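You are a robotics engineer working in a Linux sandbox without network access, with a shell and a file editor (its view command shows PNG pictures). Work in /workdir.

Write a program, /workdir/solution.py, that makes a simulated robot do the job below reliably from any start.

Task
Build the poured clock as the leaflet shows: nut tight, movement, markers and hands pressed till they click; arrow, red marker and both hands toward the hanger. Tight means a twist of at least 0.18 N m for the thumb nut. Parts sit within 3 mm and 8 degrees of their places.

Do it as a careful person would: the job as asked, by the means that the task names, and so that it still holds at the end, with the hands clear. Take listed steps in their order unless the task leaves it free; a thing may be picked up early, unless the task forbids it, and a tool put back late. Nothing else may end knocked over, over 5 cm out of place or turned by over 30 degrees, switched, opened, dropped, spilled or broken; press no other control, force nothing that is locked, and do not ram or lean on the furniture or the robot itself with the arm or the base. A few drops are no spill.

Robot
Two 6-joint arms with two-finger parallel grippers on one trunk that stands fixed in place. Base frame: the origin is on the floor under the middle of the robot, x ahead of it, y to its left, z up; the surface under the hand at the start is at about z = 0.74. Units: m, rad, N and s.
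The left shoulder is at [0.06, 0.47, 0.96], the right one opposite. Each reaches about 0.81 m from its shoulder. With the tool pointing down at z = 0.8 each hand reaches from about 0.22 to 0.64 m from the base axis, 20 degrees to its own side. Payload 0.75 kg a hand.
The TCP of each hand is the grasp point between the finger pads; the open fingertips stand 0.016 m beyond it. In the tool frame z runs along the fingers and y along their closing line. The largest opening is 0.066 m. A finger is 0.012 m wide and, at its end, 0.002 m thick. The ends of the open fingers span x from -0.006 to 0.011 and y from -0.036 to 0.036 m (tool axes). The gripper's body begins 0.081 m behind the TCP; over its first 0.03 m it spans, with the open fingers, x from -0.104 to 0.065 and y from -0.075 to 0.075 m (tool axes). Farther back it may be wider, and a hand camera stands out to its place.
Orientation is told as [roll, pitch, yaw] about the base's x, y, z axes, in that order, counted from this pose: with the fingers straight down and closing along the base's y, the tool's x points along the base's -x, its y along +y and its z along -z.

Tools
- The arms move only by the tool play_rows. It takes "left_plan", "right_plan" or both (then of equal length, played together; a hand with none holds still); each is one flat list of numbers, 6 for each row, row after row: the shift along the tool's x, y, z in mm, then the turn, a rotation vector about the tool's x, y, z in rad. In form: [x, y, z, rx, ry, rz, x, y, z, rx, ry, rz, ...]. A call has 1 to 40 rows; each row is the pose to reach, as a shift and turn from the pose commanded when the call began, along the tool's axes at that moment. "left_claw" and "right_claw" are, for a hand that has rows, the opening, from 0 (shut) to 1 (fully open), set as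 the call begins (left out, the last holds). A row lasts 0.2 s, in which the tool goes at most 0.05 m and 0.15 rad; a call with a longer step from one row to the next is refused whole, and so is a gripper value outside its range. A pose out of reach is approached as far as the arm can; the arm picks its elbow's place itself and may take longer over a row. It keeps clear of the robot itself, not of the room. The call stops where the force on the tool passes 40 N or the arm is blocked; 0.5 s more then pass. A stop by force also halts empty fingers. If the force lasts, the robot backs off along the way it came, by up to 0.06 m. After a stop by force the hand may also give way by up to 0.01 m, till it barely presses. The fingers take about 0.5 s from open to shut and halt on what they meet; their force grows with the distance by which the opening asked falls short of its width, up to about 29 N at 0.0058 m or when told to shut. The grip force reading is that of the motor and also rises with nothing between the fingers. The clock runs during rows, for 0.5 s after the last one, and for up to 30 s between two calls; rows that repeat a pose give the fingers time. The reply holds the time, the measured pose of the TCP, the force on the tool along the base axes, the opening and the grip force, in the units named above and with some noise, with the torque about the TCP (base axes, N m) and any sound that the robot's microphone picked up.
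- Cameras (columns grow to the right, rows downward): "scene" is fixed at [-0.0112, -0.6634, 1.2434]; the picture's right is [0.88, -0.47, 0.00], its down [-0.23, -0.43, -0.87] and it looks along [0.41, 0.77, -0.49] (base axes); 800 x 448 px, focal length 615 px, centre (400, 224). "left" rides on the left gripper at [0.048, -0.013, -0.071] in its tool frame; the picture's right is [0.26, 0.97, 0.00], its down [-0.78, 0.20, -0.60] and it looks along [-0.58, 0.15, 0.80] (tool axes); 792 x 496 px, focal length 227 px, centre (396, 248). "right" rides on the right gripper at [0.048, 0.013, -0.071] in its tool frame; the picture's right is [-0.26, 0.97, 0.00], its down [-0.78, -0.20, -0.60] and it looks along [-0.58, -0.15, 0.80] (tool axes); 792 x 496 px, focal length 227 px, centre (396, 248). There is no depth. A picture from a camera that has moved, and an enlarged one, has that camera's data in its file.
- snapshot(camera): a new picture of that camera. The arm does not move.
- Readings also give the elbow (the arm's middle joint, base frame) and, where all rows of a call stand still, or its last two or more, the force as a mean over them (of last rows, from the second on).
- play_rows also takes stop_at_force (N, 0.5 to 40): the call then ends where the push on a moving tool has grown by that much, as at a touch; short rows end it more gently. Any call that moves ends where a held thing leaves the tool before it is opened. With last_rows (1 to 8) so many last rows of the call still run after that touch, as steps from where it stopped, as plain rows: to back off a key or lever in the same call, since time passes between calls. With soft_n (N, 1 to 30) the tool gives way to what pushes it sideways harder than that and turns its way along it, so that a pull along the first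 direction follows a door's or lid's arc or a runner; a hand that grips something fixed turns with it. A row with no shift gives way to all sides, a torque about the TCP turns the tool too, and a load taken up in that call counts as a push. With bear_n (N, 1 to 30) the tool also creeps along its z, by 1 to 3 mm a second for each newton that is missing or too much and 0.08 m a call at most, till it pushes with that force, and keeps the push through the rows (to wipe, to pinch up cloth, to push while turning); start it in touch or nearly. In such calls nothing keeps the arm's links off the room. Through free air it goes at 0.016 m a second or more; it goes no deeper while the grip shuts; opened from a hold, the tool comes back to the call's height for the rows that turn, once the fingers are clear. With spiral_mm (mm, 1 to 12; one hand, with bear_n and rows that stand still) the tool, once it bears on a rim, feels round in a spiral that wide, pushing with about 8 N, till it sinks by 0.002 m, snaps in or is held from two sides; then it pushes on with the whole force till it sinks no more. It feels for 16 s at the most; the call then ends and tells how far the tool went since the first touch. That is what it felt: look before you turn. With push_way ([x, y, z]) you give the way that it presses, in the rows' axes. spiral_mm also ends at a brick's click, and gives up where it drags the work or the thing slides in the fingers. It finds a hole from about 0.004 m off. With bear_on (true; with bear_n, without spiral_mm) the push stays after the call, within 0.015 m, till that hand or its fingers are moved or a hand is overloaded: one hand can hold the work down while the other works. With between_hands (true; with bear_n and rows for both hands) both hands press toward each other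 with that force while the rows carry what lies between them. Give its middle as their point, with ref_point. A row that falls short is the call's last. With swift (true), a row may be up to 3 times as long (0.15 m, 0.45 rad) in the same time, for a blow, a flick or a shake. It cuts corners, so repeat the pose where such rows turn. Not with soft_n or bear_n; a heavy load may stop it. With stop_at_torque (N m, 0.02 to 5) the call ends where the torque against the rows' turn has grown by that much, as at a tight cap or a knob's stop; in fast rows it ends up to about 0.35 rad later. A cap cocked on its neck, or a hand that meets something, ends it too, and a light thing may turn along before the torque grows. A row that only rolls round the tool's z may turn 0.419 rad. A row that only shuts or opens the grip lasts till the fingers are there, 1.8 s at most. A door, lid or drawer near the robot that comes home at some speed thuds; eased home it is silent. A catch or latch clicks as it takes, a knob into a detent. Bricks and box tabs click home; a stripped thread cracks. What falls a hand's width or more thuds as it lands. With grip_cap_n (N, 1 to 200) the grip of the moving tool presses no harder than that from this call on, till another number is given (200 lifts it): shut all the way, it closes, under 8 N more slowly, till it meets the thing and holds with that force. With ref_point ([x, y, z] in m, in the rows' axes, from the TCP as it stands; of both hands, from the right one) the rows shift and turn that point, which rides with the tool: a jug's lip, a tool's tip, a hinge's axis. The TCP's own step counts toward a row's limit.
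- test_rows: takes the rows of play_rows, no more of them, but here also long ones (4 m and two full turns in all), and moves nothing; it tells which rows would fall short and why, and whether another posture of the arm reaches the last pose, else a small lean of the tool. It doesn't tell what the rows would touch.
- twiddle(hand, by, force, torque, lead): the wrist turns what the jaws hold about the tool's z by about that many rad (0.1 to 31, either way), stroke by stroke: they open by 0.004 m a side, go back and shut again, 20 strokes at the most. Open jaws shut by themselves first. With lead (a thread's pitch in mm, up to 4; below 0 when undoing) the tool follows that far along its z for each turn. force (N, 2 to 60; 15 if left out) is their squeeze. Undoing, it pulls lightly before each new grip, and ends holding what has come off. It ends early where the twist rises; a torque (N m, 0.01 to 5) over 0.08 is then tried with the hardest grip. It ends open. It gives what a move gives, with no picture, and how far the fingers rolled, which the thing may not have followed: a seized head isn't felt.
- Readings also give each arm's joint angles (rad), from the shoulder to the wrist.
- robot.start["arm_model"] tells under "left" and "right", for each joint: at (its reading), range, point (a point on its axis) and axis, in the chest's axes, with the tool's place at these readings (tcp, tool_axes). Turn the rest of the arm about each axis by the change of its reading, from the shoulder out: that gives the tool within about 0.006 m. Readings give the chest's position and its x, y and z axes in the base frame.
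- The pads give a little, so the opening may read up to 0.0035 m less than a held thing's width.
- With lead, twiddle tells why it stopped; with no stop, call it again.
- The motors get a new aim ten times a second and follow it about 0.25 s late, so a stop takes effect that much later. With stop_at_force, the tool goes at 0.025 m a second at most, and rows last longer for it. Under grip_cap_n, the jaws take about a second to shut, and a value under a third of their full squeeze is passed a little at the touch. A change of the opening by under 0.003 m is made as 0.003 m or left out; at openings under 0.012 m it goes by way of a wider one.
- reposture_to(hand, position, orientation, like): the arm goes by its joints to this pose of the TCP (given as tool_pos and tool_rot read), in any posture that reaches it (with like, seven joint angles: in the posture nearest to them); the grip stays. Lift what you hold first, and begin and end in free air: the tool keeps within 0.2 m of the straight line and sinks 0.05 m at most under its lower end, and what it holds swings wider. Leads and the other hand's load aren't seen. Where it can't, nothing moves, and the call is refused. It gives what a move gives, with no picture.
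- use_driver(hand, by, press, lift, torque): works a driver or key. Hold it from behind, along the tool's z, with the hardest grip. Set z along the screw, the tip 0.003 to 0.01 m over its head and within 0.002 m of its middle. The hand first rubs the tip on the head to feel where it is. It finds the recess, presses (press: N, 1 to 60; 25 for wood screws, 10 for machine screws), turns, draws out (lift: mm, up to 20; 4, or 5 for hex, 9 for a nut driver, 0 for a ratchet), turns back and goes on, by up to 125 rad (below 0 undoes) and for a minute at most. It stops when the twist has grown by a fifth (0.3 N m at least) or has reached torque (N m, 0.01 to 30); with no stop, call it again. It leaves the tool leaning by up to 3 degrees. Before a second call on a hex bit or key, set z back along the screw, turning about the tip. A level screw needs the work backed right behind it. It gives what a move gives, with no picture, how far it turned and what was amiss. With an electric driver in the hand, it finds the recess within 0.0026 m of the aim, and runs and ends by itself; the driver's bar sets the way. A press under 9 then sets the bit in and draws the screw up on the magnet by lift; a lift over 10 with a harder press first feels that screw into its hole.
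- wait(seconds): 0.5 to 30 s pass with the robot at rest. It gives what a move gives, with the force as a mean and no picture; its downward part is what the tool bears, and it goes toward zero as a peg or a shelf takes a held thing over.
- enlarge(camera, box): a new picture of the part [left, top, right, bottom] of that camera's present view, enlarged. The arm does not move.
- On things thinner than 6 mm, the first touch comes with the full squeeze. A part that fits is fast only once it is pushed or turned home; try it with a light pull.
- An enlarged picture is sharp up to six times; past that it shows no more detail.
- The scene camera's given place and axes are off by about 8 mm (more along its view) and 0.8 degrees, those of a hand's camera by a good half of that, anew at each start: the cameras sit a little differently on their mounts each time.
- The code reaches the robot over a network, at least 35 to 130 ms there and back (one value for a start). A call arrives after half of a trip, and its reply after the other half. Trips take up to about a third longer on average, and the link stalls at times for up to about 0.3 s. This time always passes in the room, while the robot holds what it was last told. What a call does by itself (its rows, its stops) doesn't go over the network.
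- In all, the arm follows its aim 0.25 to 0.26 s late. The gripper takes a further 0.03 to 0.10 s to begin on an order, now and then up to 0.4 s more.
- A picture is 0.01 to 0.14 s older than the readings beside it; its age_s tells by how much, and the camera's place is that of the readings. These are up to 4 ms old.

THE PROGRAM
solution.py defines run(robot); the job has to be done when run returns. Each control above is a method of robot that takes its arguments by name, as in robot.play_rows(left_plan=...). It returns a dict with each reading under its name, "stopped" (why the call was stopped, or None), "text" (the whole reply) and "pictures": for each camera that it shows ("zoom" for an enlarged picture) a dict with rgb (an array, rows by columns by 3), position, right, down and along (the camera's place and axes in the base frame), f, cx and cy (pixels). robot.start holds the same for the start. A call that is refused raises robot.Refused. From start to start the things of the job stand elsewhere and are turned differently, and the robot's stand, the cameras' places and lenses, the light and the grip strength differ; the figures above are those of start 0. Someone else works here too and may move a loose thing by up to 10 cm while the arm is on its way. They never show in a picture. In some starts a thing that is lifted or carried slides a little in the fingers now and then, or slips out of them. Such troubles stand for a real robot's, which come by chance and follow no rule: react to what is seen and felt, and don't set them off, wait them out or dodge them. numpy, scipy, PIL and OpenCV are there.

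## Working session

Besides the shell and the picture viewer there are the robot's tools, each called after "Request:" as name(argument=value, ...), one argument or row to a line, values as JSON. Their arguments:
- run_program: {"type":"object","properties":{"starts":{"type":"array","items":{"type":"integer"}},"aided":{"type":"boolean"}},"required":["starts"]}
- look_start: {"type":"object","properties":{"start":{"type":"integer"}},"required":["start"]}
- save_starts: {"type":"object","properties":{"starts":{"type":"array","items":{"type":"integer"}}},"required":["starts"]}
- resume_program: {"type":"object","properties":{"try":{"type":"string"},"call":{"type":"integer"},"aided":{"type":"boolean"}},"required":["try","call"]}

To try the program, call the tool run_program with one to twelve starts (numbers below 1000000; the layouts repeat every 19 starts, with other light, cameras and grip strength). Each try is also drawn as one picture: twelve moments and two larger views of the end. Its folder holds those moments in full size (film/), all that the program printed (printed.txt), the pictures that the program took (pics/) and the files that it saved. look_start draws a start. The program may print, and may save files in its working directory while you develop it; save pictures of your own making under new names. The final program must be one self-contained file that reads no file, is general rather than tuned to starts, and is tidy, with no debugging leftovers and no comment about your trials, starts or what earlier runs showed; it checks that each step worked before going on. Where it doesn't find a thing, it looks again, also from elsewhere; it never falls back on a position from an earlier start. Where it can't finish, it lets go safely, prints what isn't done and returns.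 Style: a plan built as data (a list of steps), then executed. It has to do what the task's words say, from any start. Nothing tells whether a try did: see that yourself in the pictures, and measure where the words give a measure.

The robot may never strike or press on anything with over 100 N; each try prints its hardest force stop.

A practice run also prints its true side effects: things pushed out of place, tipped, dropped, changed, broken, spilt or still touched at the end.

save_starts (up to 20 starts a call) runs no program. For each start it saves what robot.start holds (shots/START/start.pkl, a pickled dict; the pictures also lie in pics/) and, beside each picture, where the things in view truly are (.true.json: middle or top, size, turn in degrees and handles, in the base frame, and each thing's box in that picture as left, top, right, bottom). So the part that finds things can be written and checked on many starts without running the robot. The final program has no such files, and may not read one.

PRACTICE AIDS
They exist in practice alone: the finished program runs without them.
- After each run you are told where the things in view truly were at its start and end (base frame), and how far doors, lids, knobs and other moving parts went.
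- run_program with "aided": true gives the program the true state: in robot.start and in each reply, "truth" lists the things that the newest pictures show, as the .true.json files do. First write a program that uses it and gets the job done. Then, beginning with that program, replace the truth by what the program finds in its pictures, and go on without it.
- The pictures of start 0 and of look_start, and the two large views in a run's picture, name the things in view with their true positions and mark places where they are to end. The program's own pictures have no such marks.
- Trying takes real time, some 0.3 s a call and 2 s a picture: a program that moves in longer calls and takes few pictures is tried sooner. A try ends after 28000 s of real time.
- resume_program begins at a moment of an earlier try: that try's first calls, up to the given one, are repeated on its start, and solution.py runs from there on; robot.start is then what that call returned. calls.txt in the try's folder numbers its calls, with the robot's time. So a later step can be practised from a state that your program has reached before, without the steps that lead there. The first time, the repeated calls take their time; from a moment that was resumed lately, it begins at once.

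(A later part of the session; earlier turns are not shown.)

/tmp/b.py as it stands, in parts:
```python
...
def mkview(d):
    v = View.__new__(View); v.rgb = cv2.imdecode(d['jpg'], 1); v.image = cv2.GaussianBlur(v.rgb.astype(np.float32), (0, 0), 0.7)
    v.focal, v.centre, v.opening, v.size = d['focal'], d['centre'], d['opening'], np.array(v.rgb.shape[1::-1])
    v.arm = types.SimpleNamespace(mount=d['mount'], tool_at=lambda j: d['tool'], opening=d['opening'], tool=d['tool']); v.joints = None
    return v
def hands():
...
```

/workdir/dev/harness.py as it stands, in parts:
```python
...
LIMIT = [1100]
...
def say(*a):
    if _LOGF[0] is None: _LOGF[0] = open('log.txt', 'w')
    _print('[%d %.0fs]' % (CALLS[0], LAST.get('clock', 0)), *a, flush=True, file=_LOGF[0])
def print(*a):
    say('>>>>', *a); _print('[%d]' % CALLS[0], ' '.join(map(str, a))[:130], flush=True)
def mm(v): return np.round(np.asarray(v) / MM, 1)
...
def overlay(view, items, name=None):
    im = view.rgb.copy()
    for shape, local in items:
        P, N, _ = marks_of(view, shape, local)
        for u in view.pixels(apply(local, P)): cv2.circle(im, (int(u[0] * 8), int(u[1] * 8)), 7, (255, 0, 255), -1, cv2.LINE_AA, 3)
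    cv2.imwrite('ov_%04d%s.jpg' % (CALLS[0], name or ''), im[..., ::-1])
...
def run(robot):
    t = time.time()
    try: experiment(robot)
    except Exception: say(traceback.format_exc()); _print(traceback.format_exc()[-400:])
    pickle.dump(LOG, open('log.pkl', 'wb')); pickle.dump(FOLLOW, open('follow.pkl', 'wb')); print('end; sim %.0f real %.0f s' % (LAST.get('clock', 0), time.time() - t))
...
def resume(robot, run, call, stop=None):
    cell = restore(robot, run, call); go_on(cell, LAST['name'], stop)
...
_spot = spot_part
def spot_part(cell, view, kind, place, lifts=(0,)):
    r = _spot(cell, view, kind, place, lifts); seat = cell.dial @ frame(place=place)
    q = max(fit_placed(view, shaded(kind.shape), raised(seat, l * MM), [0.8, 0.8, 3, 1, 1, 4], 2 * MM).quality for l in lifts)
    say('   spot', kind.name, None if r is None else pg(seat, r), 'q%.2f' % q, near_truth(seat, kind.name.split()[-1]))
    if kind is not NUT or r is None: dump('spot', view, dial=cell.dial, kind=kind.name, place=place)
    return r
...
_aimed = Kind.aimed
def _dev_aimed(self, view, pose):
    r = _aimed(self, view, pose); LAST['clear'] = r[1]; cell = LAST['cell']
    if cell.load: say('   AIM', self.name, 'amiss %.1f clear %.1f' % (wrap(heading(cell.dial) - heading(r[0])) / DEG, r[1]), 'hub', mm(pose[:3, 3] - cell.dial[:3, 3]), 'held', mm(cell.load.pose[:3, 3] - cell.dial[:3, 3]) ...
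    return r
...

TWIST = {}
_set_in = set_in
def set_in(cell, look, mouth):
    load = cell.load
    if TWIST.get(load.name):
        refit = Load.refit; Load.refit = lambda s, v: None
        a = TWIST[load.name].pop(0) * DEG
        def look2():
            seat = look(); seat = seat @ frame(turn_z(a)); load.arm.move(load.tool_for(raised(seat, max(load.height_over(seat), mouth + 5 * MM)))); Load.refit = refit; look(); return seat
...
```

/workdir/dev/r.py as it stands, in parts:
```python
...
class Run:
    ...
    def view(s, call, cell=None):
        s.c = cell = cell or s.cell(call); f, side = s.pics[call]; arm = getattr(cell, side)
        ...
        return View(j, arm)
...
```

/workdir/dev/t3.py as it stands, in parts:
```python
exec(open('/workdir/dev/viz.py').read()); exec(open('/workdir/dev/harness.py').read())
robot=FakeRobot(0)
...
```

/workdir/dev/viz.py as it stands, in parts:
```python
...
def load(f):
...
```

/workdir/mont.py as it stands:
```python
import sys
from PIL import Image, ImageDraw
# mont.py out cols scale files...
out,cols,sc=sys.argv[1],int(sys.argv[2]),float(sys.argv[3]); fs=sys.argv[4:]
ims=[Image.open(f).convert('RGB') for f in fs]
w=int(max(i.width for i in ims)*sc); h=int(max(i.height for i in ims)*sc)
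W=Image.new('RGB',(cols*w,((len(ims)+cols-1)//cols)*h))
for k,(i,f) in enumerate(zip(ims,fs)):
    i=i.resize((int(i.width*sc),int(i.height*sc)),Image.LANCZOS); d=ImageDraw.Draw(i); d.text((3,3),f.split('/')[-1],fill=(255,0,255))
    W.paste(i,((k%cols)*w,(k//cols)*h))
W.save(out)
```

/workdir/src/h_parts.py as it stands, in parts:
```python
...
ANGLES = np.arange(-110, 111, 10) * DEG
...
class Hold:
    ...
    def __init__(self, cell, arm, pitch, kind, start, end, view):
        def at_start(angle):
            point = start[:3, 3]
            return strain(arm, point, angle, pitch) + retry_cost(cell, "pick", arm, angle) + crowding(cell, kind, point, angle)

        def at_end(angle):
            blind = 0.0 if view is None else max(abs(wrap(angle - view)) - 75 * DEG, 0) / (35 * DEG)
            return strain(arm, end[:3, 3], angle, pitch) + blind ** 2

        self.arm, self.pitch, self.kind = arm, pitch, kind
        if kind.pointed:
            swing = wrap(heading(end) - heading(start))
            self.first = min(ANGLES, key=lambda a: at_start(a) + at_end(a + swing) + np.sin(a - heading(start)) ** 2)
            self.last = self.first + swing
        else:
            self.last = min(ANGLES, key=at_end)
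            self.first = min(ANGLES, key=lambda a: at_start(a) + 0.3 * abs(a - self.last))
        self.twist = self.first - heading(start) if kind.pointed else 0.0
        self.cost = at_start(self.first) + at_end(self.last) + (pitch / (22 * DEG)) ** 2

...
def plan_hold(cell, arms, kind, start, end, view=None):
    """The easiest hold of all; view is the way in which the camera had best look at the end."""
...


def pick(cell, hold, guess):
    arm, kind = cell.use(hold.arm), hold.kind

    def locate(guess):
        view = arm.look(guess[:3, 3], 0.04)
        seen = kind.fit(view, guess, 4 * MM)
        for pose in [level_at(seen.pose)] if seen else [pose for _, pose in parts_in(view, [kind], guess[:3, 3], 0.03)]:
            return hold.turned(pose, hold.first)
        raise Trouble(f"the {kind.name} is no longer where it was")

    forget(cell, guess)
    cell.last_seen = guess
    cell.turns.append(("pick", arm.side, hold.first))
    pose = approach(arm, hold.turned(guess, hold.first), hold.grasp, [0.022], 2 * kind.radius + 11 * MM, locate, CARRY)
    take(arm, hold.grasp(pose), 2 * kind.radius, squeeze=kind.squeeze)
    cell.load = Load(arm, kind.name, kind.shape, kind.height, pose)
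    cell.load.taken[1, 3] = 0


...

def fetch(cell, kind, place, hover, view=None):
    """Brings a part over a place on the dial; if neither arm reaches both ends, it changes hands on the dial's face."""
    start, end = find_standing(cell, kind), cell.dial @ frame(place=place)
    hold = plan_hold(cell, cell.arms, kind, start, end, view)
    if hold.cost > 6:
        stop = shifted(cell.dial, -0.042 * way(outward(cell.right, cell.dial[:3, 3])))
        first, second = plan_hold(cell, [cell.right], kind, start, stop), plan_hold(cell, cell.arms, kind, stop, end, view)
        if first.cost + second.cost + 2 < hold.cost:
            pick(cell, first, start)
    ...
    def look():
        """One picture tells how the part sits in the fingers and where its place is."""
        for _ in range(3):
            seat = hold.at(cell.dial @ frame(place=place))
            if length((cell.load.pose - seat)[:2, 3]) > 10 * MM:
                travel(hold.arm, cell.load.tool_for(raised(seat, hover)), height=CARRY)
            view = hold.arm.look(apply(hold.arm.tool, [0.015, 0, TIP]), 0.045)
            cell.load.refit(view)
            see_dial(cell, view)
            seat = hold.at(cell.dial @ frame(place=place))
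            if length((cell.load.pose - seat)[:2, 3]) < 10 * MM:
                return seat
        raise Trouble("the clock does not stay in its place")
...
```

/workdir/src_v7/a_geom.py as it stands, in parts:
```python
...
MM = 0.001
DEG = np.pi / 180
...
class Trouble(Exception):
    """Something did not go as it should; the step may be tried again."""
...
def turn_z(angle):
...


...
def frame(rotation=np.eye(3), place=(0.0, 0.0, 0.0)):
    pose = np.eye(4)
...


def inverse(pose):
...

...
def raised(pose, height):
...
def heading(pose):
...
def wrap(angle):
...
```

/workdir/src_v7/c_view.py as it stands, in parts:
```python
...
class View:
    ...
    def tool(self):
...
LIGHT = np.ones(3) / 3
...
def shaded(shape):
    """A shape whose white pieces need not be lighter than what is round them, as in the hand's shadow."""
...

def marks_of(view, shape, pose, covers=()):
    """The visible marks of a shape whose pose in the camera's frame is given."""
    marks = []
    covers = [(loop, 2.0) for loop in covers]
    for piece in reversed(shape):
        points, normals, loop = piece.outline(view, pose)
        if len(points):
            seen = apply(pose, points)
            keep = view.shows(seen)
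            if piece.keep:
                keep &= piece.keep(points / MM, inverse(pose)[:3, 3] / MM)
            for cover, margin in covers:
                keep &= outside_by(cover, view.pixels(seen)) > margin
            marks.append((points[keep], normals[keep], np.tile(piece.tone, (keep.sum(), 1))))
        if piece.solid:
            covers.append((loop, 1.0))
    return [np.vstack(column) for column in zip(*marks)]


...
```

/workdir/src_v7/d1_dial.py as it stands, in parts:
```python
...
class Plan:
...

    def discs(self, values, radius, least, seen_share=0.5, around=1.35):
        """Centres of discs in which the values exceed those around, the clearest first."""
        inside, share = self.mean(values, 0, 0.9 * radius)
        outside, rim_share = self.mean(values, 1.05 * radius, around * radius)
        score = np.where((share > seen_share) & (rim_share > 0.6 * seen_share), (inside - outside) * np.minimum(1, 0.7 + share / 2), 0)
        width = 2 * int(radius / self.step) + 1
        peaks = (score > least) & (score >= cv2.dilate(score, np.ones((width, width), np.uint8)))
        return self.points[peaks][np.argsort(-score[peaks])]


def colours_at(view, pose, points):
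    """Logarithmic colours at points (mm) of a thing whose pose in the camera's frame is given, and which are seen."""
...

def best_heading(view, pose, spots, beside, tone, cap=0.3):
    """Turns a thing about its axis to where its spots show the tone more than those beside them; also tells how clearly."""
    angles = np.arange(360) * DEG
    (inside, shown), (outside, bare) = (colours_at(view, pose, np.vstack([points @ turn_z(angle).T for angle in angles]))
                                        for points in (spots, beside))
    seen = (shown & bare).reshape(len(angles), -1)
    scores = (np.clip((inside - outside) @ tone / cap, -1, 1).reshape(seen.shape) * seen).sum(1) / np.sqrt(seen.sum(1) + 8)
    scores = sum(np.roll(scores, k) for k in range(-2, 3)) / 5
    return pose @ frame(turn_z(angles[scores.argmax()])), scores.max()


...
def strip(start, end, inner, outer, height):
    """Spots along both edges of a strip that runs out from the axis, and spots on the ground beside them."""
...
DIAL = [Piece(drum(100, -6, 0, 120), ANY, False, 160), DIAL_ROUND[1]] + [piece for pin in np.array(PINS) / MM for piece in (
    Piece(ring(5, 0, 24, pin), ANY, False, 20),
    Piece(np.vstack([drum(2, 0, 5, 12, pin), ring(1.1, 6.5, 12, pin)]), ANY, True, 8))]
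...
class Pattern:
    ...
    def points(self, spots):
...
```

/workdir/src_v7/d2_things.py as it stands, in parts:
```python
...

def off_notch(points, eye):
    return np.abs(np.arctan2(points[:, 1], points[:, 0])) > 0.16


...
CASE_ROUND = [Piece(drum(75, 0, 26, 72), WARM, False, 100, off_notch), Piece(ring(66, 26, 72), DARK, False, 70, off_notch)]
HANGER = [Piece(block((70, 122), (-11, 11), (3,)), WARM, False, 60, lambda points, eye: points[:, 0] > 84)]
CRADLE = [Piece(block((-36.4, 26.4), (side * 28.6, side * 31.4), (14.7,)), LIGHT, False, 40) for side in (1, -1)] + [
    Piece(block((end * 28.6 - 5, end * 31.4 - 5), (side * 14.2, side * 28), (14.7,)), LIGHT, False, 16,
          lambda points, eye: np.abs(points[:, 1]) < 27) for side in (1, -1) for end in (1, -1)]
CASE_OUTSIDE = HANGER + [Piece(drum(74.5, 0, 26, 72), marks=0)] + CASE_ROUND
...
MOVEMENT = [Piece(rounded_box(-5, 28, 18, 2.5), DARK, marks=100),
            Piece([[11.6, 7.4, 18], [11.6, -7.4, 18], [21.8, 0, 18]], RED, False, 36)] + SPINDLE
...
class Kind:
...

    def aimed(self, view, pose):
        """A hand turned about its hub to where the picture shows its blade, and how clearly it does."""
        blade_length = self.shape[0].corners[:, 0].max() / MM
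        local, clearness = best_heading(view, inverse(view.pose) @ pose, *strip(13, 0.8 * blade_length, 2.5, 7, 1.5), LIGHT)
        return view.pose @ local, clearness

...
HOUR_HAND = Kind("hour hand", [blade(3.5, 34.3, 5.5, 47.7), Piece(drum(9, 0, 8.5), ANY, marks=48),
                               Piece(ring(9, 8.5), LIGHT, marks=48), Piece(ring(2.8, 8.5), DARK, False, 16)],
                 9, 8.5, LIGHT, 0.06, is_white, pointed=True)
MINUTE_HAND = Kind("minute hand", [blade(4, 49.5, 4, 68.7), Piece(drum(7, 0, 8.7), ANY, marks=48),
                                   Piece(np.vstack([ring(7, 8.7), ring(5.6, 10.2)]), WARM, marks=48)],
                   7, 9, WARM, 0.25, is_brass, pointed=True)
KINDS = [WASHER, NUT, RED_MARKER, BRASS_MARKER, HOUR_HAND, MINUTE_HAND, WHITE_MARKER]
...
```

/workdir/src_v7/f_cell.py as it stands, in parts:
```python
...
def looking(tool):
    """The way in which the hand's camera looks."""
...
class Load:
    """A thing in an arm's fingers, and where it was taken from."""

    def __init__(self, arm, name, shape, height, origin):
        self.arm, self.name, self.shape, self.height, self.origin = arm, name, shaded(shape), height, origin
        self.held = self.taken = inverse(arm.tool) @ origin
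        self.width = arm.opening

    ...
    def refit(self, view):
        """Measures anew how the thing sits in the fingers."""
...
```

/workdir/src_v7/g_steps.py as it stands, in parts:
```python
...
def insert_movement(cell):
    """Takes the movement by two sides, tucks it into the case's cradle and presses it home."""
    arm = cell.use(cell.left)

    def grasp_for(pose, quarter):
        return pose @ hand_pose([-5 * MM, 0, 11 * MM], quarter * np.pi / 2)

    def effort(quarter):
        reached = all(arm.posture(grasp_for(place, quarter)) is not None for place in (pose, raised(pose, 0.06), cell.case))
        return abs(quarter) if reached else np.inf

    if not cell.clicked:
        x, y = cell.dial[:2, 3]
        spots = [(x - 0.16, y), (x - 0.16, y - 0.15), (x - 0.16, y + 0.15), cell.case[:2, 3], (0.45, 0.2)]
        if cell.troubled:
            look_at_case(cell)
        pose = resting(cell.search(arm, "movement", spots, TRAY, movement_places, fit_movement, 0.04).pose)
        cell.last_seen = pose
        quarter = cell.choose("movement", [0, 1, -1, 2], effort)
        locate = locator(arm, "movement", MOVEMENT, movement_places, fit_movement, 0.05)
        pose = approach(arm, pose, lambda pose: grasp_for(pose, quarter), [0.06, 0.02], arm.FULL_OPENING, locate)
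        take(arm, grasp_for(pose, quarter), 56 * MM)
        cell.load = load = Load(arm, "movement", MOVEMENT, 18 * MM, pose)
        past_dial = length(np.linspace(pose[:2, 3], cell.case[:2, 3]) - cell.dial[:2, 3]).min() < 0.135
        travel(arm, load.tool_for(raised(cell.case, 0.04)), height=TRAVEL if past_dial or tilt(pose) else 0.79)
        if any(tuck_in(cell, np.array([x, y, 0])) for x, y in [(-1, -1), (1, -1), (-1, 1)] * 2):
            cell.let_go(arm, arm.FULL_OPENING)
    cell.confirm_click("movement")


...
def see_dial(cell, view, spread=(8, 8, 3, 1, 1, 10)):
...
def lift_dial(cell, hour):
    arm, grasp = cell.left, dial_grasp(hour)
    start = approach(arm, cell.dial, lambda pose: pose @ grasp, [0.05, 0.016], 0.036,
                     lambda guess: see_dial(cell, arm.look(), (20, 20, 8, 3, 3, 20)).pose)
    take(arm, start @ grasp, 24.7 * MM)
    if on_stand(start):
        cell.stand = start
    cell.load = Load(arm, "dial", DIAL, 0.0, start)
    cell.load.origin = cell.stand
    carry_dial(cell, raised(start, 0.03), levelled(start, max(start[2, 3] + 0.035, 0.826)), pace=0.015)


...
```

```bash
cd /workdir && cut -c1-190 runs/045_start52/log.txt
```

```text
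[576 0s] ==== STEP 21 press on the hour hand
[576 0s]    hold right pitch 20 first 30 last 57 cost 0.9
[579 809s]    located [ 508.  -146.   745.3] h-1.2 t0.0 moved [ 3.8  1.  -3.1] | true quarter marker [0.367, 0.02] h178 t0 z[0.772, 0.783]
[583 813s]    take [ 0.5 -0.4  0.2] mm [-0.4  0.  -0.1] deg F[-2.7, -3.1, 0.0] w16.0
[585 816s]     refit [ 0.3  0.1 -1. ] mm [ 0.   0.4 -1.4] deg q0.82 n64
[585 816s]     dial [330.2  83.6 772. ] h26.2 t0.0 | [-0.5  0.3  0.3] mm [0.2 0.3 0.2] deg n217
[587 818s]     refit [-0.2 -0.1  0.3] mm [-0.  -0.4 -0.1] deg q0.94 n75
[587 818s]     dial [330.2  83.6 772.1] h26.1 t0.1 | [0.  0.  0.2] mm [ 0.  -0.  -0.1] deg n216
[594 825s]       lined    [ 0.6  0.5 12.1] tilt 0.3 h0.2 F[1.9, 3.2, -2.3] w16.0
[595 826s]       lower 4  [0.2 0.6 7.2] tilt 0.4 h0.1 F[-2.1, -3.2, 2.1] w16.0
[596 827s]       push 8   [-0.3 -1.2  1.8] tilt 0.9 h0.4 F[-1.9, -2.5, 8.2] w16.0
[596 827s]     PECK hour hand True
[597 828s]       push 0   [ 0.3 -0.2  1.4] tilt 1.1 h0.5 F[-2.7, -6.6, -1.3] w66.0
[598 828s]     dial [329.9  82.4 772.2] h26.2 t0.1 | [-0.3 -1.3  0.1] mm [-0.1 -0.   0. ] deg n235
[598 828s]    AIM hour hand amiss -28.1 clear 3.9 hub [-0.3 -0.1 16.6] held [ 0.6  1.1 15.6]
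[601 833s]       push 0   [1.  2.8 4.3] tilt 0.9 h-27.8 F[-2.5, -3.8, -0.5] w66.0
[602 833s]     dial [330.8  82.6 772. ] h26.1 t0.0 | [ 0.8  0.3 -0.2] mm [ 0.1  0.  -0. ] deg n255
[602 833s]    AIM hour hand amiss -1.1 clear 3.7 hub [-0.6  0.1 16.6] held [ 0.4  3.8 18.7]
[604 837s]       push 20  [1.3 2.6 4.3] tilt 0.9 h-28.0 F[4.6, 10.8, -1.9] w15.6
[605 839s]    !! play_rows snap None
[605 839s]       push 28  [1.  2.  2.6] tilt 1.4 h-28.1 F[0.0, -0.8, -0.7] w15.6
[610 847s]     dial [329.9  83.1 769.6] h24.5 t0.4 | [-0.9  0.5 -2.4] mm [ 0.4 -0.1 -1.6] deg n337
[610 847s]    HAND hour hand amiss -5.0 clear 4.5
[614 852s]    take [-1.4  1.1 -0.5] mm [0.4 0.3 0.3] deg F[-1.4, 3.5, 0.7] w16.7
[615 853s] >>>> press on the hour hand: the hour hand had to be turned
[617 855s]    recovered
[619 856s]     dial [329.7  81.4 769.3] h19.6 t0.3 | [-0.2 -1.7 -0.2] mm [ 0.3 -0.1 -5. ] deg n346
[619 856s]    HAND hour hand amiss -5.0 clear 4.5
[623 862s]    take [-0.5  0.3 -0. ] mm [ 0.2  0.1 -0. ] deg F[2.0, -4.1, 0.4] w16.3
[624 862s]    !! play_rows pop None
[625 864s]    !! play_rows snap None
[625 864s] >>>> press on the hour hand: the hour hand had to be turned
[627 866s]    recovered
[629 868s]     dial [328.8  80.8 769. ] h18.2 t0.3 | [-0.8 -0.6 -0.4] mm [ 0.3 -0.1 -1.3] deg n350
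[629 868s]    HAND hour hand amiss 3.0 clear 4.5
[629 868s] ==== STEP 22 press on the minute hand
[629 868s]    hold right pitch 20 first 50 last 71 cost 1.1
[633 875s]    located [ 507.5 -211.   744.8] h-1.5 t0.0 moved [ 2.  -0.4 -0.3] | true quarter marker [0.358, 0.015] h172 t0 z[0.772, 0.783]
[637 879s]    take [0.9 0.5 0.6] mm [ 0.4 -0.1 -0.1] deg F[1.5, 0.2, 0.1] w12.9
[639 882s]     refit [-0.6  0.1 -1.9] mm [ 0.2 -1.2 -0.5] deg q0.82 n42
[639 882s]     dial [328.9  81.  772.1] h19.9 t0.0 | [0.1 0.2 3.1] mm [-0.2  0.1  1.7] deg n226
[641 884s]     refit [ 0.   0.  -0.1] mm [-0.1 -0.4  0.1] deg q0.86 n43
[641 884s]     dial [328.9  80.9 771.8] h19.9 t0.1 | [-0.1 -0.1 -0.3] mm [ 0.1 -0.1  0. ] deg n198
[642 886s]       lined    [ 1.   1.  12.1] tilt 1.0 h-0.4 F[3.1, 7.2, -1.0] w12.9
[643 887s]       lower 4  [1.  0.2 6.4] tilt 0.9 h-0.4 F[-4.5, -11.8, 3.3] w12.9
[644 888s]       push 8   [-1.9 -2.3  1.8] tilt 1.6 h-0.6 F[-3.1, -6.0, 4.9] w12.9
[644 888s]     PECK minute hand True
[645 889s]       push 0   [-2.3 -3.2 -0.6] tilt 1.8 h-0.6 F[5.3, 10.1, -3.7] w66.0
[646 889s]     dial [328.   78.9 771.9] h20.1 t0.0 | [-0.9 -2.   0. ] mm [-0.1  0.1  0.1] deg n253
[646 889s]    AIM minute hand amiss 23.0 clear 4.2 hub [-0.3  0.1 25.8] held [-1.3 -1.1 23.3]
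[649 894s]       push 0   [-1.5 -3.3  3.6] tilt 1.9 h22.4 F[-1.3, -4.0, -1.6] w65.6
[650 894s]     dial [327.7  79.3 772.1] h20.0 t0.0 | [-0.2  0.4  0.2] mm [ 0.  0. -0.] deg n234
[650 894s]    AIM minute hand amiss -27.0 clear 5.1 hub [ 0.1  0.1 25.6] held [-0.3 -1.6 27.2]
[653 898s]       push 0   [-0.9  0.1  6.1] tilt 1.3 h-4.8 F[-3.5, -7.8, -2.5] w65.6
[654 898s]     dial [328.2  79.2 772. ] h20.0 t0.1 | [ 0.5 -0.1 -0.1] mm [ 0.  -0.1 -0. ] deg n258
[654 898s]    AIM minute hand amiss 119.0 clear 2.2 hub [-0.8  0.4 28.8] held [-0.1  1.9 29.8]
[656 902s]    !! play_rows snap None
[656 902s]       push 20  [-1.5 -1.4  2.5] tilt 2.0 h-4.6 F[3.9, 11.5, -0.1] w12.6
[661 910s]     dial [327.7  79.6 769.7] h18.4 t0.4 | [-0.5  0.3 -2.3] mm [ 0.4 -0.1 -1.6] deg n323
[661 910s]    HAND minute hand amiss -5.0 clear 5.0
[665 915s]    take [-0.6  1.4  0.2] mm [ 0.2  0.1 -0. ] deg F[0.4, 0.5, 0.5] w12.6
[666 916s] >>>> press on the minute hand: the minute hand had to be turned
[668 918s]    recovered
[670 920s]     dial [327.4  79.3 769.4] h13.7 t0.3 | [-0.3 -0.2 -0.3] mm [ 0.3 -0.2 -4.7] deg n332
[670 920s]    HAND minute hand amiss -5.0 clear 5.1
[674 925s]    take [0.6 0.6 0.3] mm [0.1 0.1 0.1] deg F[1.8, -3.2, -0.1] w12.6
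[675 926s]    !! play_rows pop None
[676 927s]    !! play_rows snap None
[676 927s] >>>> press on the minute hand: the minute hand had to be turned
[678 930s]    recovered
[680 931s]     dial [326.6  79.6 769.1] h10.5 t0.3 | [-0.8  0.3 -0.3] mm [ 0.3 -0.1 -3.2] deg n344
[680 931s]    HAND minute hand amiss -4.0 clear 5.4
[681 934s] >>>> end; sim 934 real 196 s
```

```bash
cd /workdir && ls runs/045_start52/pics/*.png | tail -22 | tr '\n' ' '; cat > /tmp/a.py <<'E'
exec(open('/workdir/dev/r.py').read())
import subprocess
pics = [p for p in sorted(glob.glob('/workdir/runs/045_start52/pics/*.png'), key=lambda p: int(p.split('/')[-1].split('_')[0]))]
log = pickle.load(open('/workdir/runs/045_start52/log.pkl','rb')); calls=[l[0] for l in log if l[1] in ('snapshot','enlarge')]
m = dict(zip(calls[::-1], pics[::-1])); print(m)
subprocess.run(['python3','mont.py','pics/m.png','3','0.75']+[m[c] for c in (598,602,610,641,646,650,654,661,680)])
E
python3 /tmp/a.py >/dev/null
```

```text
runs/045_start52/pics/631_zoom.png runs/045_start52/pics/639_zoom.png runs/045_start52/pics/641_zoom.png runs/045_start52/pics/652_zoom.png runs/045_start52/pics/656_zoom.png runs/045_start52/pics/664_zoom.png runs/045_start52/pics/674_zoom.png runs/045_start52/pics/684_zoom.png runs/045_start52/pics/687_zoom.png runs/045_start52/pics/694_zoom.png runs/045_start52/pics/696_zoom.png runs/045_start52/pics/701_zoom.png runs/045_start52/pics/705_zoom.png runs/045_start52/pics/709_zoom.png runs/045_start52/pics/717_zoom.png runs/045_start52/pics/726_zoom.png runs/045_start52/pics/736_zoom.png 
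```

View /workdir/pics/m.png

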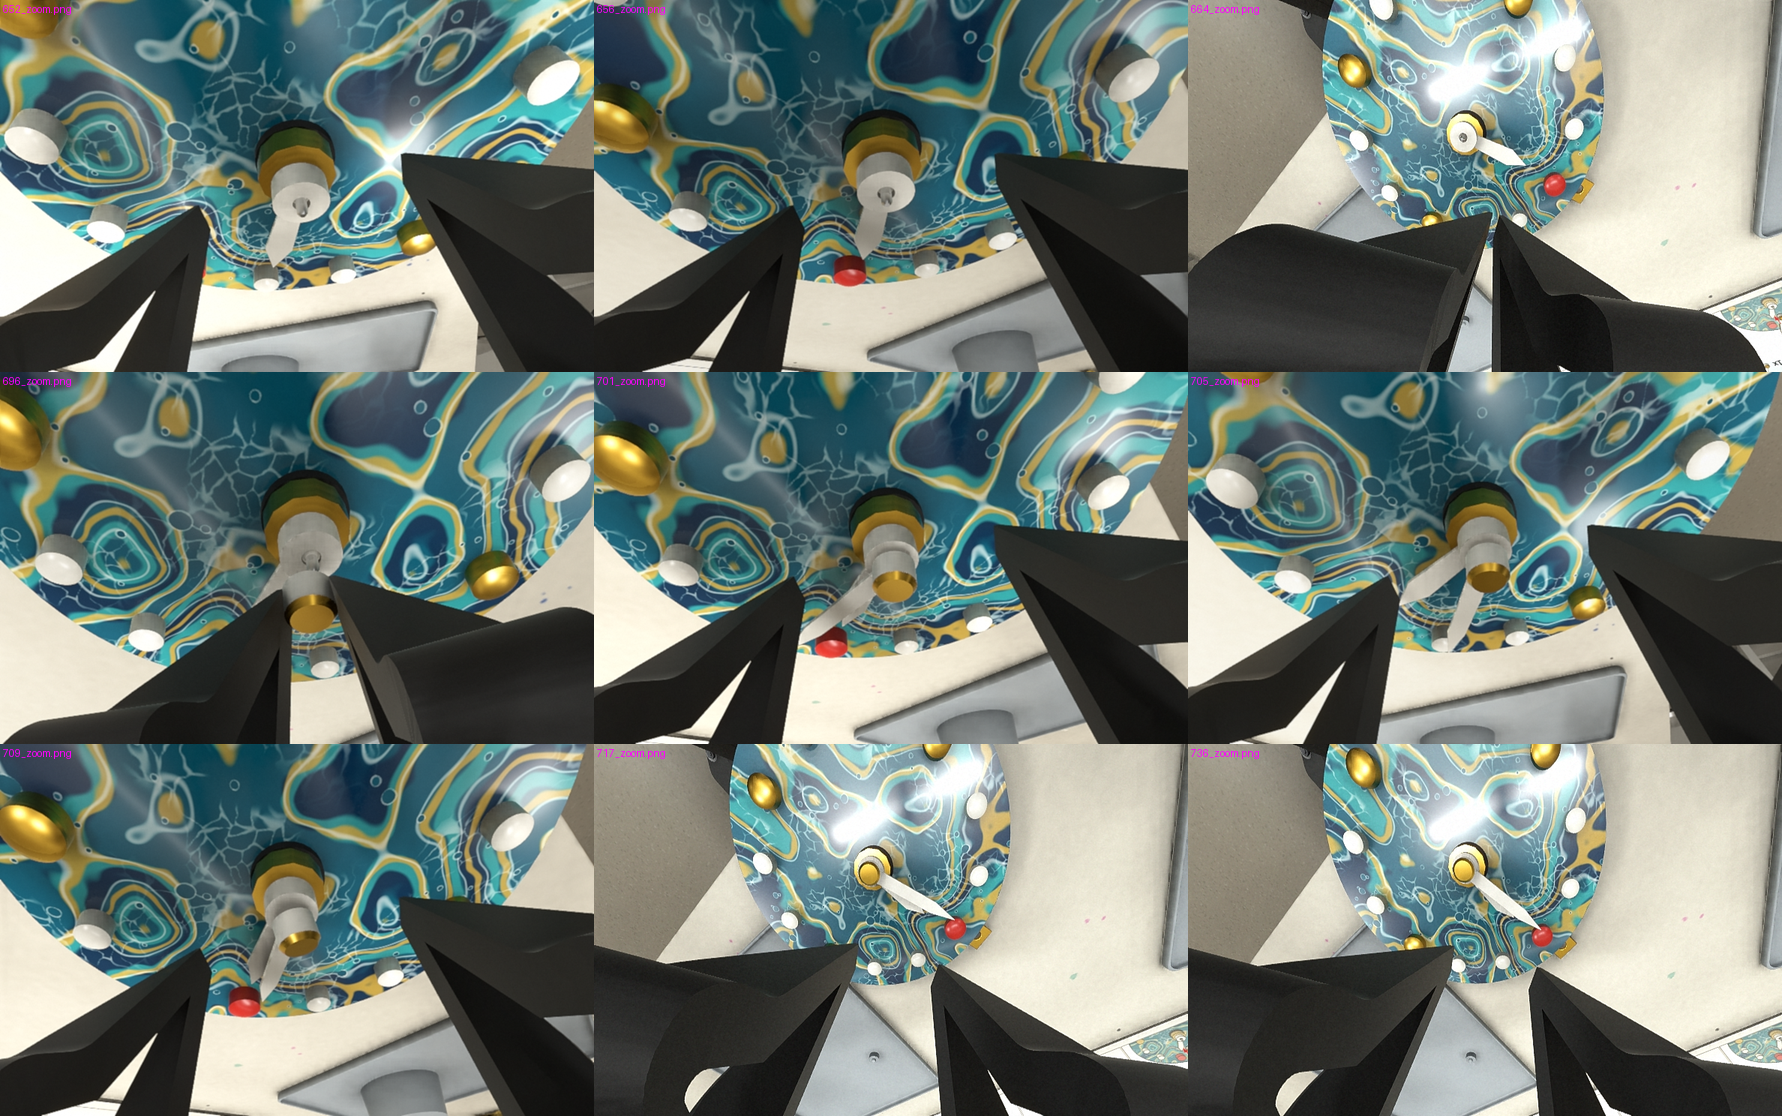

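```bash
cd /workdir && cp src_v7/h_parts.py src/h_parts.py && cat > /tmp/d.py <<'E'
__name__='x'
exec(open('/tmp/b.py').read())
def curve(view, kind, pose, angles):
    L = kind.shape[0].corners[:, 0].max() / MM
    spots, beside = strip(13, 0.8 * L, 2.5, 7, 1.5); local = inverse(view.pose) @ pose
    (inside, shown), (outside, bare) = (colours_at(view, local, np.vstack([p @ turn_z(a).T for a in angles])) for p in (spots, beside))
    seen = (shown & bare).reshape(len(angles), -1)
    sc = (np.clip((inside - outside) @ LIGHT / 0.3, -1, 1).reshape(seen.shape) * seen).sum(1) / np.sqrt(seen.sum(1) + 8)
    return np.convolve(sc, np.ones(5) / 5, 'same'), seen.sum(1)
ims = []
for run, c, d, amiss in hands():
    kind = next(k for k in KINDS if k.name == d['kind']); v = mkview(d)
    L = Load.__new__(Load); L.arm, L.name, L.shape, L.held, L.taken, L.width = v.arm, kind.name, shaded(kind.shape), d['held'], d['taken'], d['opening']
    try: s = L.refit(v)
    except Trouble: continue
    tw = wrap(looking(v.tool) - heading(s.pose)) / DEG
    A = np.arange(-32, 33); sc, n = curve(v, kind, s.pose, A * DEG)
    print(run, c, kind.name[:4], 'amiss', amiss, 'twist %4.0f pitch %2.0f' % (tw, np.arccos(-v.tool[2, 2]) / DEG), 'at0 %.1f n%d best %d %.1f' % (sc[32], n[32], A[sc.argmax()], sc.max()), 'n', n[2::6])
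E
python3 /tmp/d.py | sort -k7 -n
```

```text
037_start48 602 minu amiss None twist  -29 pitch  1 at0 0.1 n2 best -29 1.9 n [21 21 14  7  4  2  0  0  0  0  0]
037_start46 609 hour amiss None twist  -26 pitch 28 at0 0.8 n13 best 1 0.8 n [13 26 26 13 13 13  8  4  2  1  0]
037_start46 637 hour amiss None twist  -21 pitch 40 at0 1.0 n13 best 1 1.0 n [13 26 26 13 13 13  7  4  2  1  0]
037_start46 643 hour amiss None twist  -21 pitch 41 at0 1.0 n13 best 1 1.0 n [13 22 26 13 13 13  7  4  2  1  0]
037_start46 646 hour amiss None twist  -21 pitch 41 at0 1.0 n13 best 1 1.0 n [13 18 26 13 13 13  7  4  2  1  0]
037_start46 654 hour amiss None twist  -20 pitch 40 at0 0.7 n13 best 1 0.7 n [13 13 26 13 13 13  8  4  2  1  0]
037_start46 621 hour amiss None twist  -18 pitch 28 at0 0.2 n13 best 6 1.4 n [13 13 26 26 13 13 13  7  3  2  1]
037_start46 633 hour amiss None twist  -17 pitch 37 at0 0.1 n13 best 5 1.1 n [13 13 26 21 13 13 11  5  3  1  0]
037_start46 697 minu amiss None twist  -16 pitch  0 at0 3.6 n21 best 1 3.7 n [13 21 21 39 36 21 21 11  5  2  0]
042_start58 555 minu amiss -1.0 twist    1 pitch  1 at0 4.3 n36 best 0 4.3 n [ 8 19 21 30 41 36 21 20 10  5  3]
037_start51 613 hour amiss None twist    5 pitch  8 at0 3.8 n26 best 1 3.9 n [10 13 13 21 26 26 26 13 13  9  6]
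037_start51 619 hour amiss None twist    5 pitch 10 at0 3.7 n26 best 1 3.7 n [10 13 13 20 26 26 26 13 13 10  6]
042_start63 580 hour amiss 0.0 twist    5 pitch  1 at0 2.5 n26 best -1 2.5 n [ 8 13 13 13 26 26 26 13 13 12  7]
037_start51 636 minu amiss None twist    6 pitch  8 at0 0.1 n39 best -5 5.0 n [ 5 12 21 21 37 39 21 21 11  6  3]
037_start49 604 minu amiss None twist    7 pitch 11 at0 3.8 n35 best -1 3.8 n [ 3  8 21 21 32 35 21 21 10  5  3]
042_start54 519 hour amiss 0.0 twist    7 pitch  7 at0 3.6 n26 best 0 3.6 n [ 7 13 13 13 25 26 26 13 13  9  6]
042_start63 600 minu amiss -1.0 twist    9 pitch  0 at0 4.6 n35 best 1 4.7 n [ 2  5 11 21 21 35 37 21 21 11  6]
042_start63 609 minu amiss -1.0 twist    9 pitch  3 at0 3.2 n35 best 0 3.2 n [ 2  5 11 21 21 35 37 21 21 11  6]
037_start48 560 hour amiss None twist   10 pitch  1 at0 -0.9 n26 best 24 1.0 n [ 5 10 13 13 19 26 26 13 13 13  9]
042_start57 574 hour amiss -1.0 twist   11 pitch  4 at0 3.1 n25 best 1 3.2 n [ 4  7 13 13 13 25 26 26 13 13 12]
042_start58 506 hour amiss 19.0 twist   11 pitch  1 at0 -1.7 n26 best -18 1.9 n [ 4  8 13 13 13 26 26 26 13 13 11]
037_start51 653 minu amiss None twist   12 pitch 15 at0 3.1 n37 best 1 3.1 n [ 2  6 13 21 21 37 38 21 21 10  6]
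042_start54 538 minu amiss -1.0 twist   12 pitch  7 at0 4.4 n31 best 0 4.4 n [ 1  4 10 21 21 31 19 21 12  6  3]
042_start56 607 minu amiss 0.0 twist   12 pitch 14 at0 3.3 n30 best 0 3.3 n [ 1  3  7 21 21 30 37 21 21 12  6]
042_start57 594 minu amiss -1.0 twist   12 pitch  4 at0 3.7 n23 best 0 3.7 n [ 0  2  6 15 21 23 37 28 21 18  8]
042_start57 604 minu amiss -1.0 twist   12 pitch  5 at0 2.6 n23 best 0 2.6 n [ 0  2  6 15 21 23 37 29 21 18  9]
037_start50 504 hour amiss None twist   13 pitch 23 at0 3.0 n20 best 1 3.3 n [ 2  5 11 13 13 20 26 26 13 13 10]
042_start55 510 hour amiss 1.0 twist   13 pitch  7 at0 3.2 n26 best 0 3.2 n [ 4  9 13 13 14 26 26 26 13 13 10]
042_start55 528 minu amiss 1.0 twist   13 pitch  7 at0 4.6 n33 best 0 4.6 n [ 1  3  9 21 21 33 38 21 21 11  6]
042_start55 541 minu amiss 1.0 twist   13 pitch 10 at0 2.8 n33 best 0 2.8 n [ 1  3  9 21 21 33 38 21 21 12  6]
042_start59 568 minu amiss 0.0 twist   19 pitch 15 at0 3.1 n19 best -1 3.3 n [ 0  1  4 10 21 19 13 19 15  7  3]
037_start47 536 hour amiss None twist   20 pitch 15 at0 2.5 n13 best 1 2.6 n [ 1  2  5  9 13 13 18 26 26 13 13]
042_start59 548 hour amiss 1.0 twist   20 pitch 15 at0 2.4 n13 best 3 2.7 n [ 1  3  7 13 13 13 24 18 13 13  9]
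037_start49 581 hour amiss None twist   21 pitch 11 at0 2.4 n13 best 2 2.5 n [ 2  4  7 13 13 13 25 26 26 13 13]
037_start49 588 hour amiss None twist   21 pitch 12 at0 2.4 n13 best 3 2.5 n [ 2  3  7 13 13 13 25 26 26 13 13]
037_start49 591 hour amiss None twist   21 pitch 12 at0 2.5 n13 best 3 2.6 n [ 2  3  7 12 13 13 25 26 26 13 13]
042_start56 587 hour amiss -2.0 twist   22 pitch 15 at0 2.3 n13 best 2 2.3 n [ 0  2  4  8 13 13 13 25 26 13 13]
037_start45 521 hour amiss None twist   25 pitch 15 at0 2.1 n13 best 2 2.1 n [ 0  2  4  7 13 13 13 25 26 13 13]
042_start60 533 hour amiss -1.0 twist   25 pitch 15 at0 2.3 n13 best 0 2.3 n [ 0  1  3  7 13 13 13 24 16 13 13]
037_start42 612 hour amiss None twist   26 pitch 15 at0 2.2 n13 best 2 2.3 n [ 0  0  1  3  7 13 13 13 24 26 13]
042_start61 541 hour amiss -2.0 twist   26 pitch 15 at0 2.3 n13 best 1 2.3 n [ 0  1  3  6 11 13 13 22 26 26 13]
042_start61 564 minu amiss -1.0 twist   26 pitch 11 at0 2.6 n15 best 0 2.6 n [ 0  0  1  3  6 15 21 22 38 27 21]
042_start53 535 hour amiss -2.0 twist   27 pitch 15 at0 2.2 n13 best 0 2.2 n [ 0  1  3  5 11 13 13 21 26 26 13]
037_start47 552 minu amiss None twist   28 pitch 11 at0 1.7 n9 best 1 1.8 n [ 0  0  0  1  4  9 21 21 32 37 21]
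042_start62 528 hour amiss -2.0 twist   28 pitch 15 at0 2.0 n13 best 2 2.1 n [ 0  0  2  4  7 13 13 13 25 26 13]
037_start40 914 minu amiss None twist   29 pitch 15 at0 1.9 n10 best 1 1.9 n [ 0  0  0  1  4 10 21 21 32 19 21]
042_start60 551 minu amiss -2.0 twist   29 pitch 11 at0 2.7 n14 best 0 2.7 n [ 0  0  0  2  5 14 21 19 16 20 14]
037_start40 890 hour amiss None twist   30 pitch 15 at0 2.2 n13 best 1 2.2 n [ 0  0  2  4  7 13 13 13 25 26 13]
037_start43 568 hour amiss None twist   30 pitch 12 at0 2.1 n13 best 2 2.4 n [ 0  0  1  3  6 13 13 13 23 26 26]
037_start43 584 minu amiss None twist   30 pitch 11 at0 1.3 n7 best 1 1.6 n [ 0  0  0  1  3  7 18 21 28 39 21]
042_start53 556 minu amiss -2.0 twist   31 pitch 11 at0 2.2 n9 best 0 2.2 n [ 0  0  0  1  4  9 21 21 33 26 21]
042_start52 585 hour amiss -8.0 twist   32 pitch 19 at0 0.3 n9 best 3 0.8 n [ 0  0  1  3  5  9 13 13 18 26 26]
042_start52 619 minu amiss -3.0 twist   35 pitch 16 at0 0.0 n3 best 30 0.9 n [ 0  0  0  0  0  3  6 16 21 25 36]
037_start41 702 hour amiss None twist   38 pitch 15 at0 1.1 n7 best 3 1.6 n [ 0  0  0  2  4  7 13 13 13 25 26]
037_start41 718 minu amiss None twist   47 pitch 15 at0 -0.0 n0 best 25 1.3 n [ 1  0  0  0  0  0  2  5 13 21 21]
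042_start62 554 minu amiss 5.0 twist   59 pitch 16 at0 0.0 n0 best -20 1.3 n [29 19 13  0  0  0  0  0  1  3  7]
042_start62 548 minu amiss 5.0 twist   60 pitch 15 at0 0.0 n0 best -15 0.8 n [29 21 13  0  0  0  0  0  1  3  7]
037_start50 521 minu amiss None twist   62 pitch 23 at0 0.0 n0 best -10 0.7 n [33 26 16 10  0  0  0  0  0  2  5]
037_start42 629 minu amiss None twist   66 pitch 19 at0 0.4 n2 best -9 1.2 n [34 31 27 20 12  2  0  0  0  1  3]
037_start45 537 minu amiss None twist   70 pitch 23 at0 0.7 n6 best 0 0.7 n [35 32 28 21 13  6  0  0  0  0  2]
```

```bash
cd /workdir && python3 - <<'E'
def sub(p, a, b):
    p='/workdir/'+p; s=open(p).read(); assert s.count(a)==1, (p, a, s.count(a)); open(p,'w').write(s.replace(a,b))
sub('src/d1_dial.py', '''def best_heading(view, pose, spots, beside, tone, cap=0.3):
    """Turns a thing about its axis to where its spots show the tone more than those beside them; also tells how clearly."""
    angles = np.arange(360) * DEG
''', '''def best_heading(view, pose, spots, beside, tone, cap=0.3, degrees=180):
    """Turns a thing about its axis to where its spots show the tone more than those beside them; also tells how clearly."""
    angles = np.arange(-degrees, degrees) * DEG
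''')
sub('src/d2_things.py', '''    def aimed(self, view, pose):
        """A hand turned about its hub to where the picture shows its blade, and how clearly it does."""
        blade_length = self.shape[0].corners[:, 0].max() / MM
        local, clearness = best_heading(view, inverse(view.pose) @ pose, *strip(13, 0.8 * blade_length, 2.5, 7, 1.5), LIGHT)
''', '''    def aimed(self, view, pose, degrees=180):
        """A hand turned about its hub, so far at most, to where the picture shows its blade, and how clearly it does."""
        edges = strip(13, 0.8 * self.shape[0].corners[:, 0].max() / MM, 2.5, 7, 1.5)
        local, clearness = best_heading(view, inverse(view.pose) @ pose, *edges, LIGHT, degrees=degrees)
''')
sub('src/h_parts.py', '''        self.arm, self.pitch, self.kind = arm, pitch, kind
        if kind.pointed:
            swing = wrap(heading(end) - heading(start))
            self.first = min(ANGLES, key=lambda a: at_start(a) + at_end(a + swing) + np.sin(a - heading(start)) ** 2)
''', '''        def blade_hidden(angle):
            return kind.pointed * min(12 * np.sin(angle - heading(start)) ** 2, 3.0)

        self.arm, self.pitch, self.kind = arm, pitch, kind
        if kind.pointed:
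            swing = wrap(heading(end) - heading(start))
            self.first = min(ANGLES, key=lambda a: at_start(a) + at_end(a + swing) + blade_hidden(a))
''')
sub('src/h_parts.py', '''at_end(self.last) + (pitch / (22 * DEG)) ** 2''', '''at_end(self.last) + blade_hidden(self.first) + (pitch / (22 * DEG)) ** 2''')
sub('src/h_parts.py', '''def fetch(cell, kind, place, hover, view=None):''', '''def follow_blade(cell, kind, view):
    """Tells by its blade how far a held hand has turned in the fingers; one whose blade is hidden is taken anew."""
    load = cell.load
    hand, clearness = kind.aimed(view, load.pose, 30)
    turned = inverse(load.pose) @ hand
    if clearness > 1.5 and abs(heading(turned)) > 2.5 * DEG:
        load.held, load.taken = load.held @ turned, load.taken @ turned
    elif clearness <= 1.5 and not cell.troubled:
        raise Trouble(f"the {kind.name} has turned in the fingers")


def fetch(cell, kind, place, hover, view=None):''')
sub('src/h_parts.py', '''            cell.load.refit(view)
            see_dial(cell, view)
''', '''            cell.load.refit(view)
            if kind.pointed:
                follow_blade(cell, kind, view)
            see_dial(cell, view)
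''')
# tidy
sub('src/f_cell.py', '''    def __init__(self, arm, name, shape, height, origin):
        self.arm, self.name, self.shape, self.height, self.origin = arm, name, shaded(shape), height, origin
''', '''    def __init__(self, arm, name, shape, origin):
        self.arm, self.name, self.shape, self.origin = arm, name, shaded(shape), origin
''')
sub('src/g_steps.py', 'Load(arm, "movement", MOVEMENT, 18 * MM, pose)', 'Load(arm, "movement", MOVEMENT, pose)')
sub('src/g_steps.py', 'Load(arm, "dial", DIAL, 0.0, start)', 'Load(arm, "dial", DIAL, start)')
sub('src/h_parts.py', 'Load(arm, kind.name, kind.shape, kind.height, pose)', 'Load(arm, kind.name, kind.shape, pose)')
sub('src/d2_things.py', 'def off_notch(points, eye):', 'def off_notch(points):')
sub('src/d2_things.py', 'lambda points, eye: points[:, 0] > 84', 'lambda points: points[:, 0] > 84')
sub('src/d2_things.py', 'lambda points, eye: np.abs', 'lambda points: np.abs')
sub('src/c_view.py', 'keep &= piece.keep(points / MM, inverse(pose)[:3, 3] / MM)', 'keep &= piece.keep(points / MM)')
sub('src/c_view.py', 'def marks_of(view, shape, pose, covers=()):', 'def marks_of(view, shape, pose, covers):')
sub('src/h_parts.py', 'def spot_part(cell, view, kind, place, lifts=(0,)):', 'def spot_part(cell, view, kind, place, lifts):')
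sub('src/d1_dial.py', 'def discs(self, values, radius, least, seen_share=0.5, around=1.35):', 'def discs(self, values, radius, least, seen_share, around=1.35):')
for f in ('dev/harness.py','dev/r.py'):
    s=open(f).read().replace('marks_of(view, shape, local)','marks_of(view, shape, local, ())'); open(f,'w').write(s)
s=open('dev/harness.py').read()
s=s[:s.index('\nTWIST = {}')]
s=s.replace("def _dev_aimed(self, view, pose):\n    r = _aimed(self, view, pose);","def _dev_aimed(self, view, pose, *a):\n    r = _aimed(self, view, pose, *a);")
i=s.index("    if cell.load: say('   AIM'"); j=s.index('\n',i)
s=s[:i]+"    if cell.load: say('   AIM', self.name, 'turned %.1f clear %.1f' % (heading(inverse(pose) @ r[0]) / DEG, r[1]))"+s[j:]
s+='''
TWIST = {}
_pick = pick
def pick(cell, hold, guess):
    _pick(cell, hold, guess); load = cell.load
    if TWIST.get(load.name):
        t = frame(turn_z(TWIST[load.name].pop(0) * DEG)); load.held, load.taken = load.held @ t, load.taken @ t
'''
open('dev/harness.py','w').write(s)
E
cat > /tmp/e.py <<'E'
exec(open('/workdir/dev/r.py').read())
for run in sorted(glob.glob('/workdir/runs/042_*') + glob.glob('/workdir/runs/037_*')):
    R = Run(run.split('/')[-1])
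    if 21 not in R.steps: continue
    cell = R.cell(R.steps[21] + 1); out = []
    for kind, seat in ((HOUR_HAND, 14.5), (MINUTE_HAND, 23.6)):
        P = [p for k, p in cell.parts if k is kind]
        if not P: continue
        h = plan_hold(cell, cell.arms, kind, P[0], raised(cell.dial, seat * MM))
        out.append('%s %s h%.0f: %s p%.0f first %.0f twist %.0f cost %.1f' % (kind.name[:4], mm(P[0][:2, 3]).astype(int), heading(P[0]) / DEG, h.arm.side, h.pitch / DEG, h.first / DEG, h.twist / DEG, h.cost))
    print(run[-7:], mm(cell.dial[:2, 3]).astype(int), ' | '.join(out))
E
python3 /tmp/e.py
```

```text
start40 [329  63] hour [ 499 -164] h0: right p20 first 10 twist 10 cost 2.1 | minu [ 500 -229] h0: right p16 first 10 twist 10 cost 2.1
start41 [327  67] hour [ 460 -161] h4: right p20 first 10 twist 6 cost 2.3 | minu [ 464 -226] h3: right p16 first 10 twist 7 cost 2.7
start42 [328  69] hour [ 440 -149] h4: right p20 first 10 twist 6 cost 2.0 | minu [ 444 -215] h4: right p16 first 10 twist 6 cost 2.5
start43 [322  57] hour [ 461 -166] h-0: right p16 first 10 twist 10 cost 1.8 | minu [ 462 -232] h-1: right p16 first 10 twist 11 cost 2.0
start45 [327  86] hour [ 468 -158] h-1: right p20 first 10 twist 11 cost 2.7 | minu [ 467 -224] h-1: right p16 first 10 twist 11 cost 3.2
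start46 [331 177] hour [445 -67] h-4: left p28 first -20 twist -16 cost 5.2 | minu [ 443 -131] h-4: right p36 first 30 twist 34 cost 18.1
start47 [330  56] hour [ 464 -166] h1: right p16 first 10 twist 9 cost 1.7 | minu [ 465 -231] h1: right p16 first 10 twist 9 cost 2.0
start48 [326  -9] hour [ 513 -259] h-1: right p0 first 10 twist 11 cost 1.1 | minu [ 512 -324] h-0: right p0 first 10 twist 10 cost 1.1
start49 [332  36] hour [ 449 -204] h-6: right p12 first 0 twist 6 cost 2.4 | minu [ 445 -267] h-6: right p12 first 0 twist 6 cost 2.4
start50 [333 122] hour [ 454 -104] h7: right p24 first 20 twist 13 cost 5.6 | minu [ 462 -168] h7: right p24 first 70 twist 63 cost 6.4
start51 [333  15] hour [ 449 -267] h3: right p8 first 10 twist 7 cost 1.6 | minu [ 454 -333] h3: right p8 first 10 twist 7 cost 1.6
start52 [330  83] hour [ 504 -147] h-1: right p24 first 10 twist 11 cost 2.6 | minu [ 505 -210] h-3: right p20 first 10 twist 13 cost 2.8
start53 [331  67] hour [ 464 -158] h1: right p20 first 10 twist 9 cost 2.1 | minu [ 466 -223] h1: right p16 first 10 twist 9 cost 2.4
start54 [332  14] hour [ 456 -215] h-0: right p8 first 10 twist 10 cost 1.8 | minu [ 455 -280] h-0: right p8 first 10 twist 10 cost 1.8
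start55 [330  28] hour [ 487 -212] h-3: right p8 first 10 twist 13 cost 2.0 | minu [ 484 -277] h-3: right p8 first 10 twist 13 cost 2.0
start56 [332  60] hour [ 487 -161] h-0: right p16 first 10 twist 10 cost 2.3 | minu [ 488 -225] h-1: right p16 first 10 twist 11 cost 2.4
start57 [324  13] hour [ 429 -209] h-2: right p4 first 10 twist 12 cost 1.9 | minu [ 427 -274] h-2: right p4 first 10 twist 12 cost 1.9
start58 [332 -20] hour [ 512 -260] h0: right p0 first 10 twist 10 cost 1.6 | minu [ 512 -325] h0: right p0 first 10 twist 10 cost 1.6
start59 [330  60] hour [ 497 -161] h0: right p16 first 10 twist 10 cost 2.3 | minu [ 499 -226] h0: right p16 first 10 twist 10 cost 2.4
start60 [330  60] hour [ 459 -161] h3: right p16 first 10 twist 7 cost 1.9 | minu [ 463 -226] h3: right p16 first 10 twist 7 cost 2.1
start61 [331  70] hour [ 441 -150] h4: right p20 first 10 twist 6 cost 2.0 | minu [ 445 -215] h4: right p16 first 10 twist 6 cost 2.5
start62 [322  62] hour [ 462 -166] h-0: right p16 first 10 twist 10 cost 1.9 | minu [ 462 -232] h-0: right p12 first 10 twist 10 cost 2.2
start63 [333 -24] hour [ 498 -293] h3: right p0 first 10 twist 7 cost 1.4 | minu [ 502 -359] h3: right p0 first 10 twist 7 cost 1.4
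```

```bash
cd /workdir && python3 - <<'E'
def sub(p, a, b):
    p='/workdir/'+p; s=open(p).read(); assert s.count(a)==1, (p, a, s.count(a)); open(p,'w').write(s.replace(a,b))
sub('src/h_parts.py', '''            if kind.pointed:
                follow_blade(cell, kind, view)
''', '''            if kind.pointed and abs(np.sin(hold.twist)) < 0.4:
                follow_blade(cell, kind, view)
''')
E
cat > dev/x.py <<'E'
def experiment(robot):
    LIMIT[0] = 2000
    TWIST['hour hand'] = [40, 18]; TWIST['minute hand'] = [-10]
    resume(robot, '042_start52', 576)
E
./build.sh dev/x.py
```

```text
2426 solution.py
```

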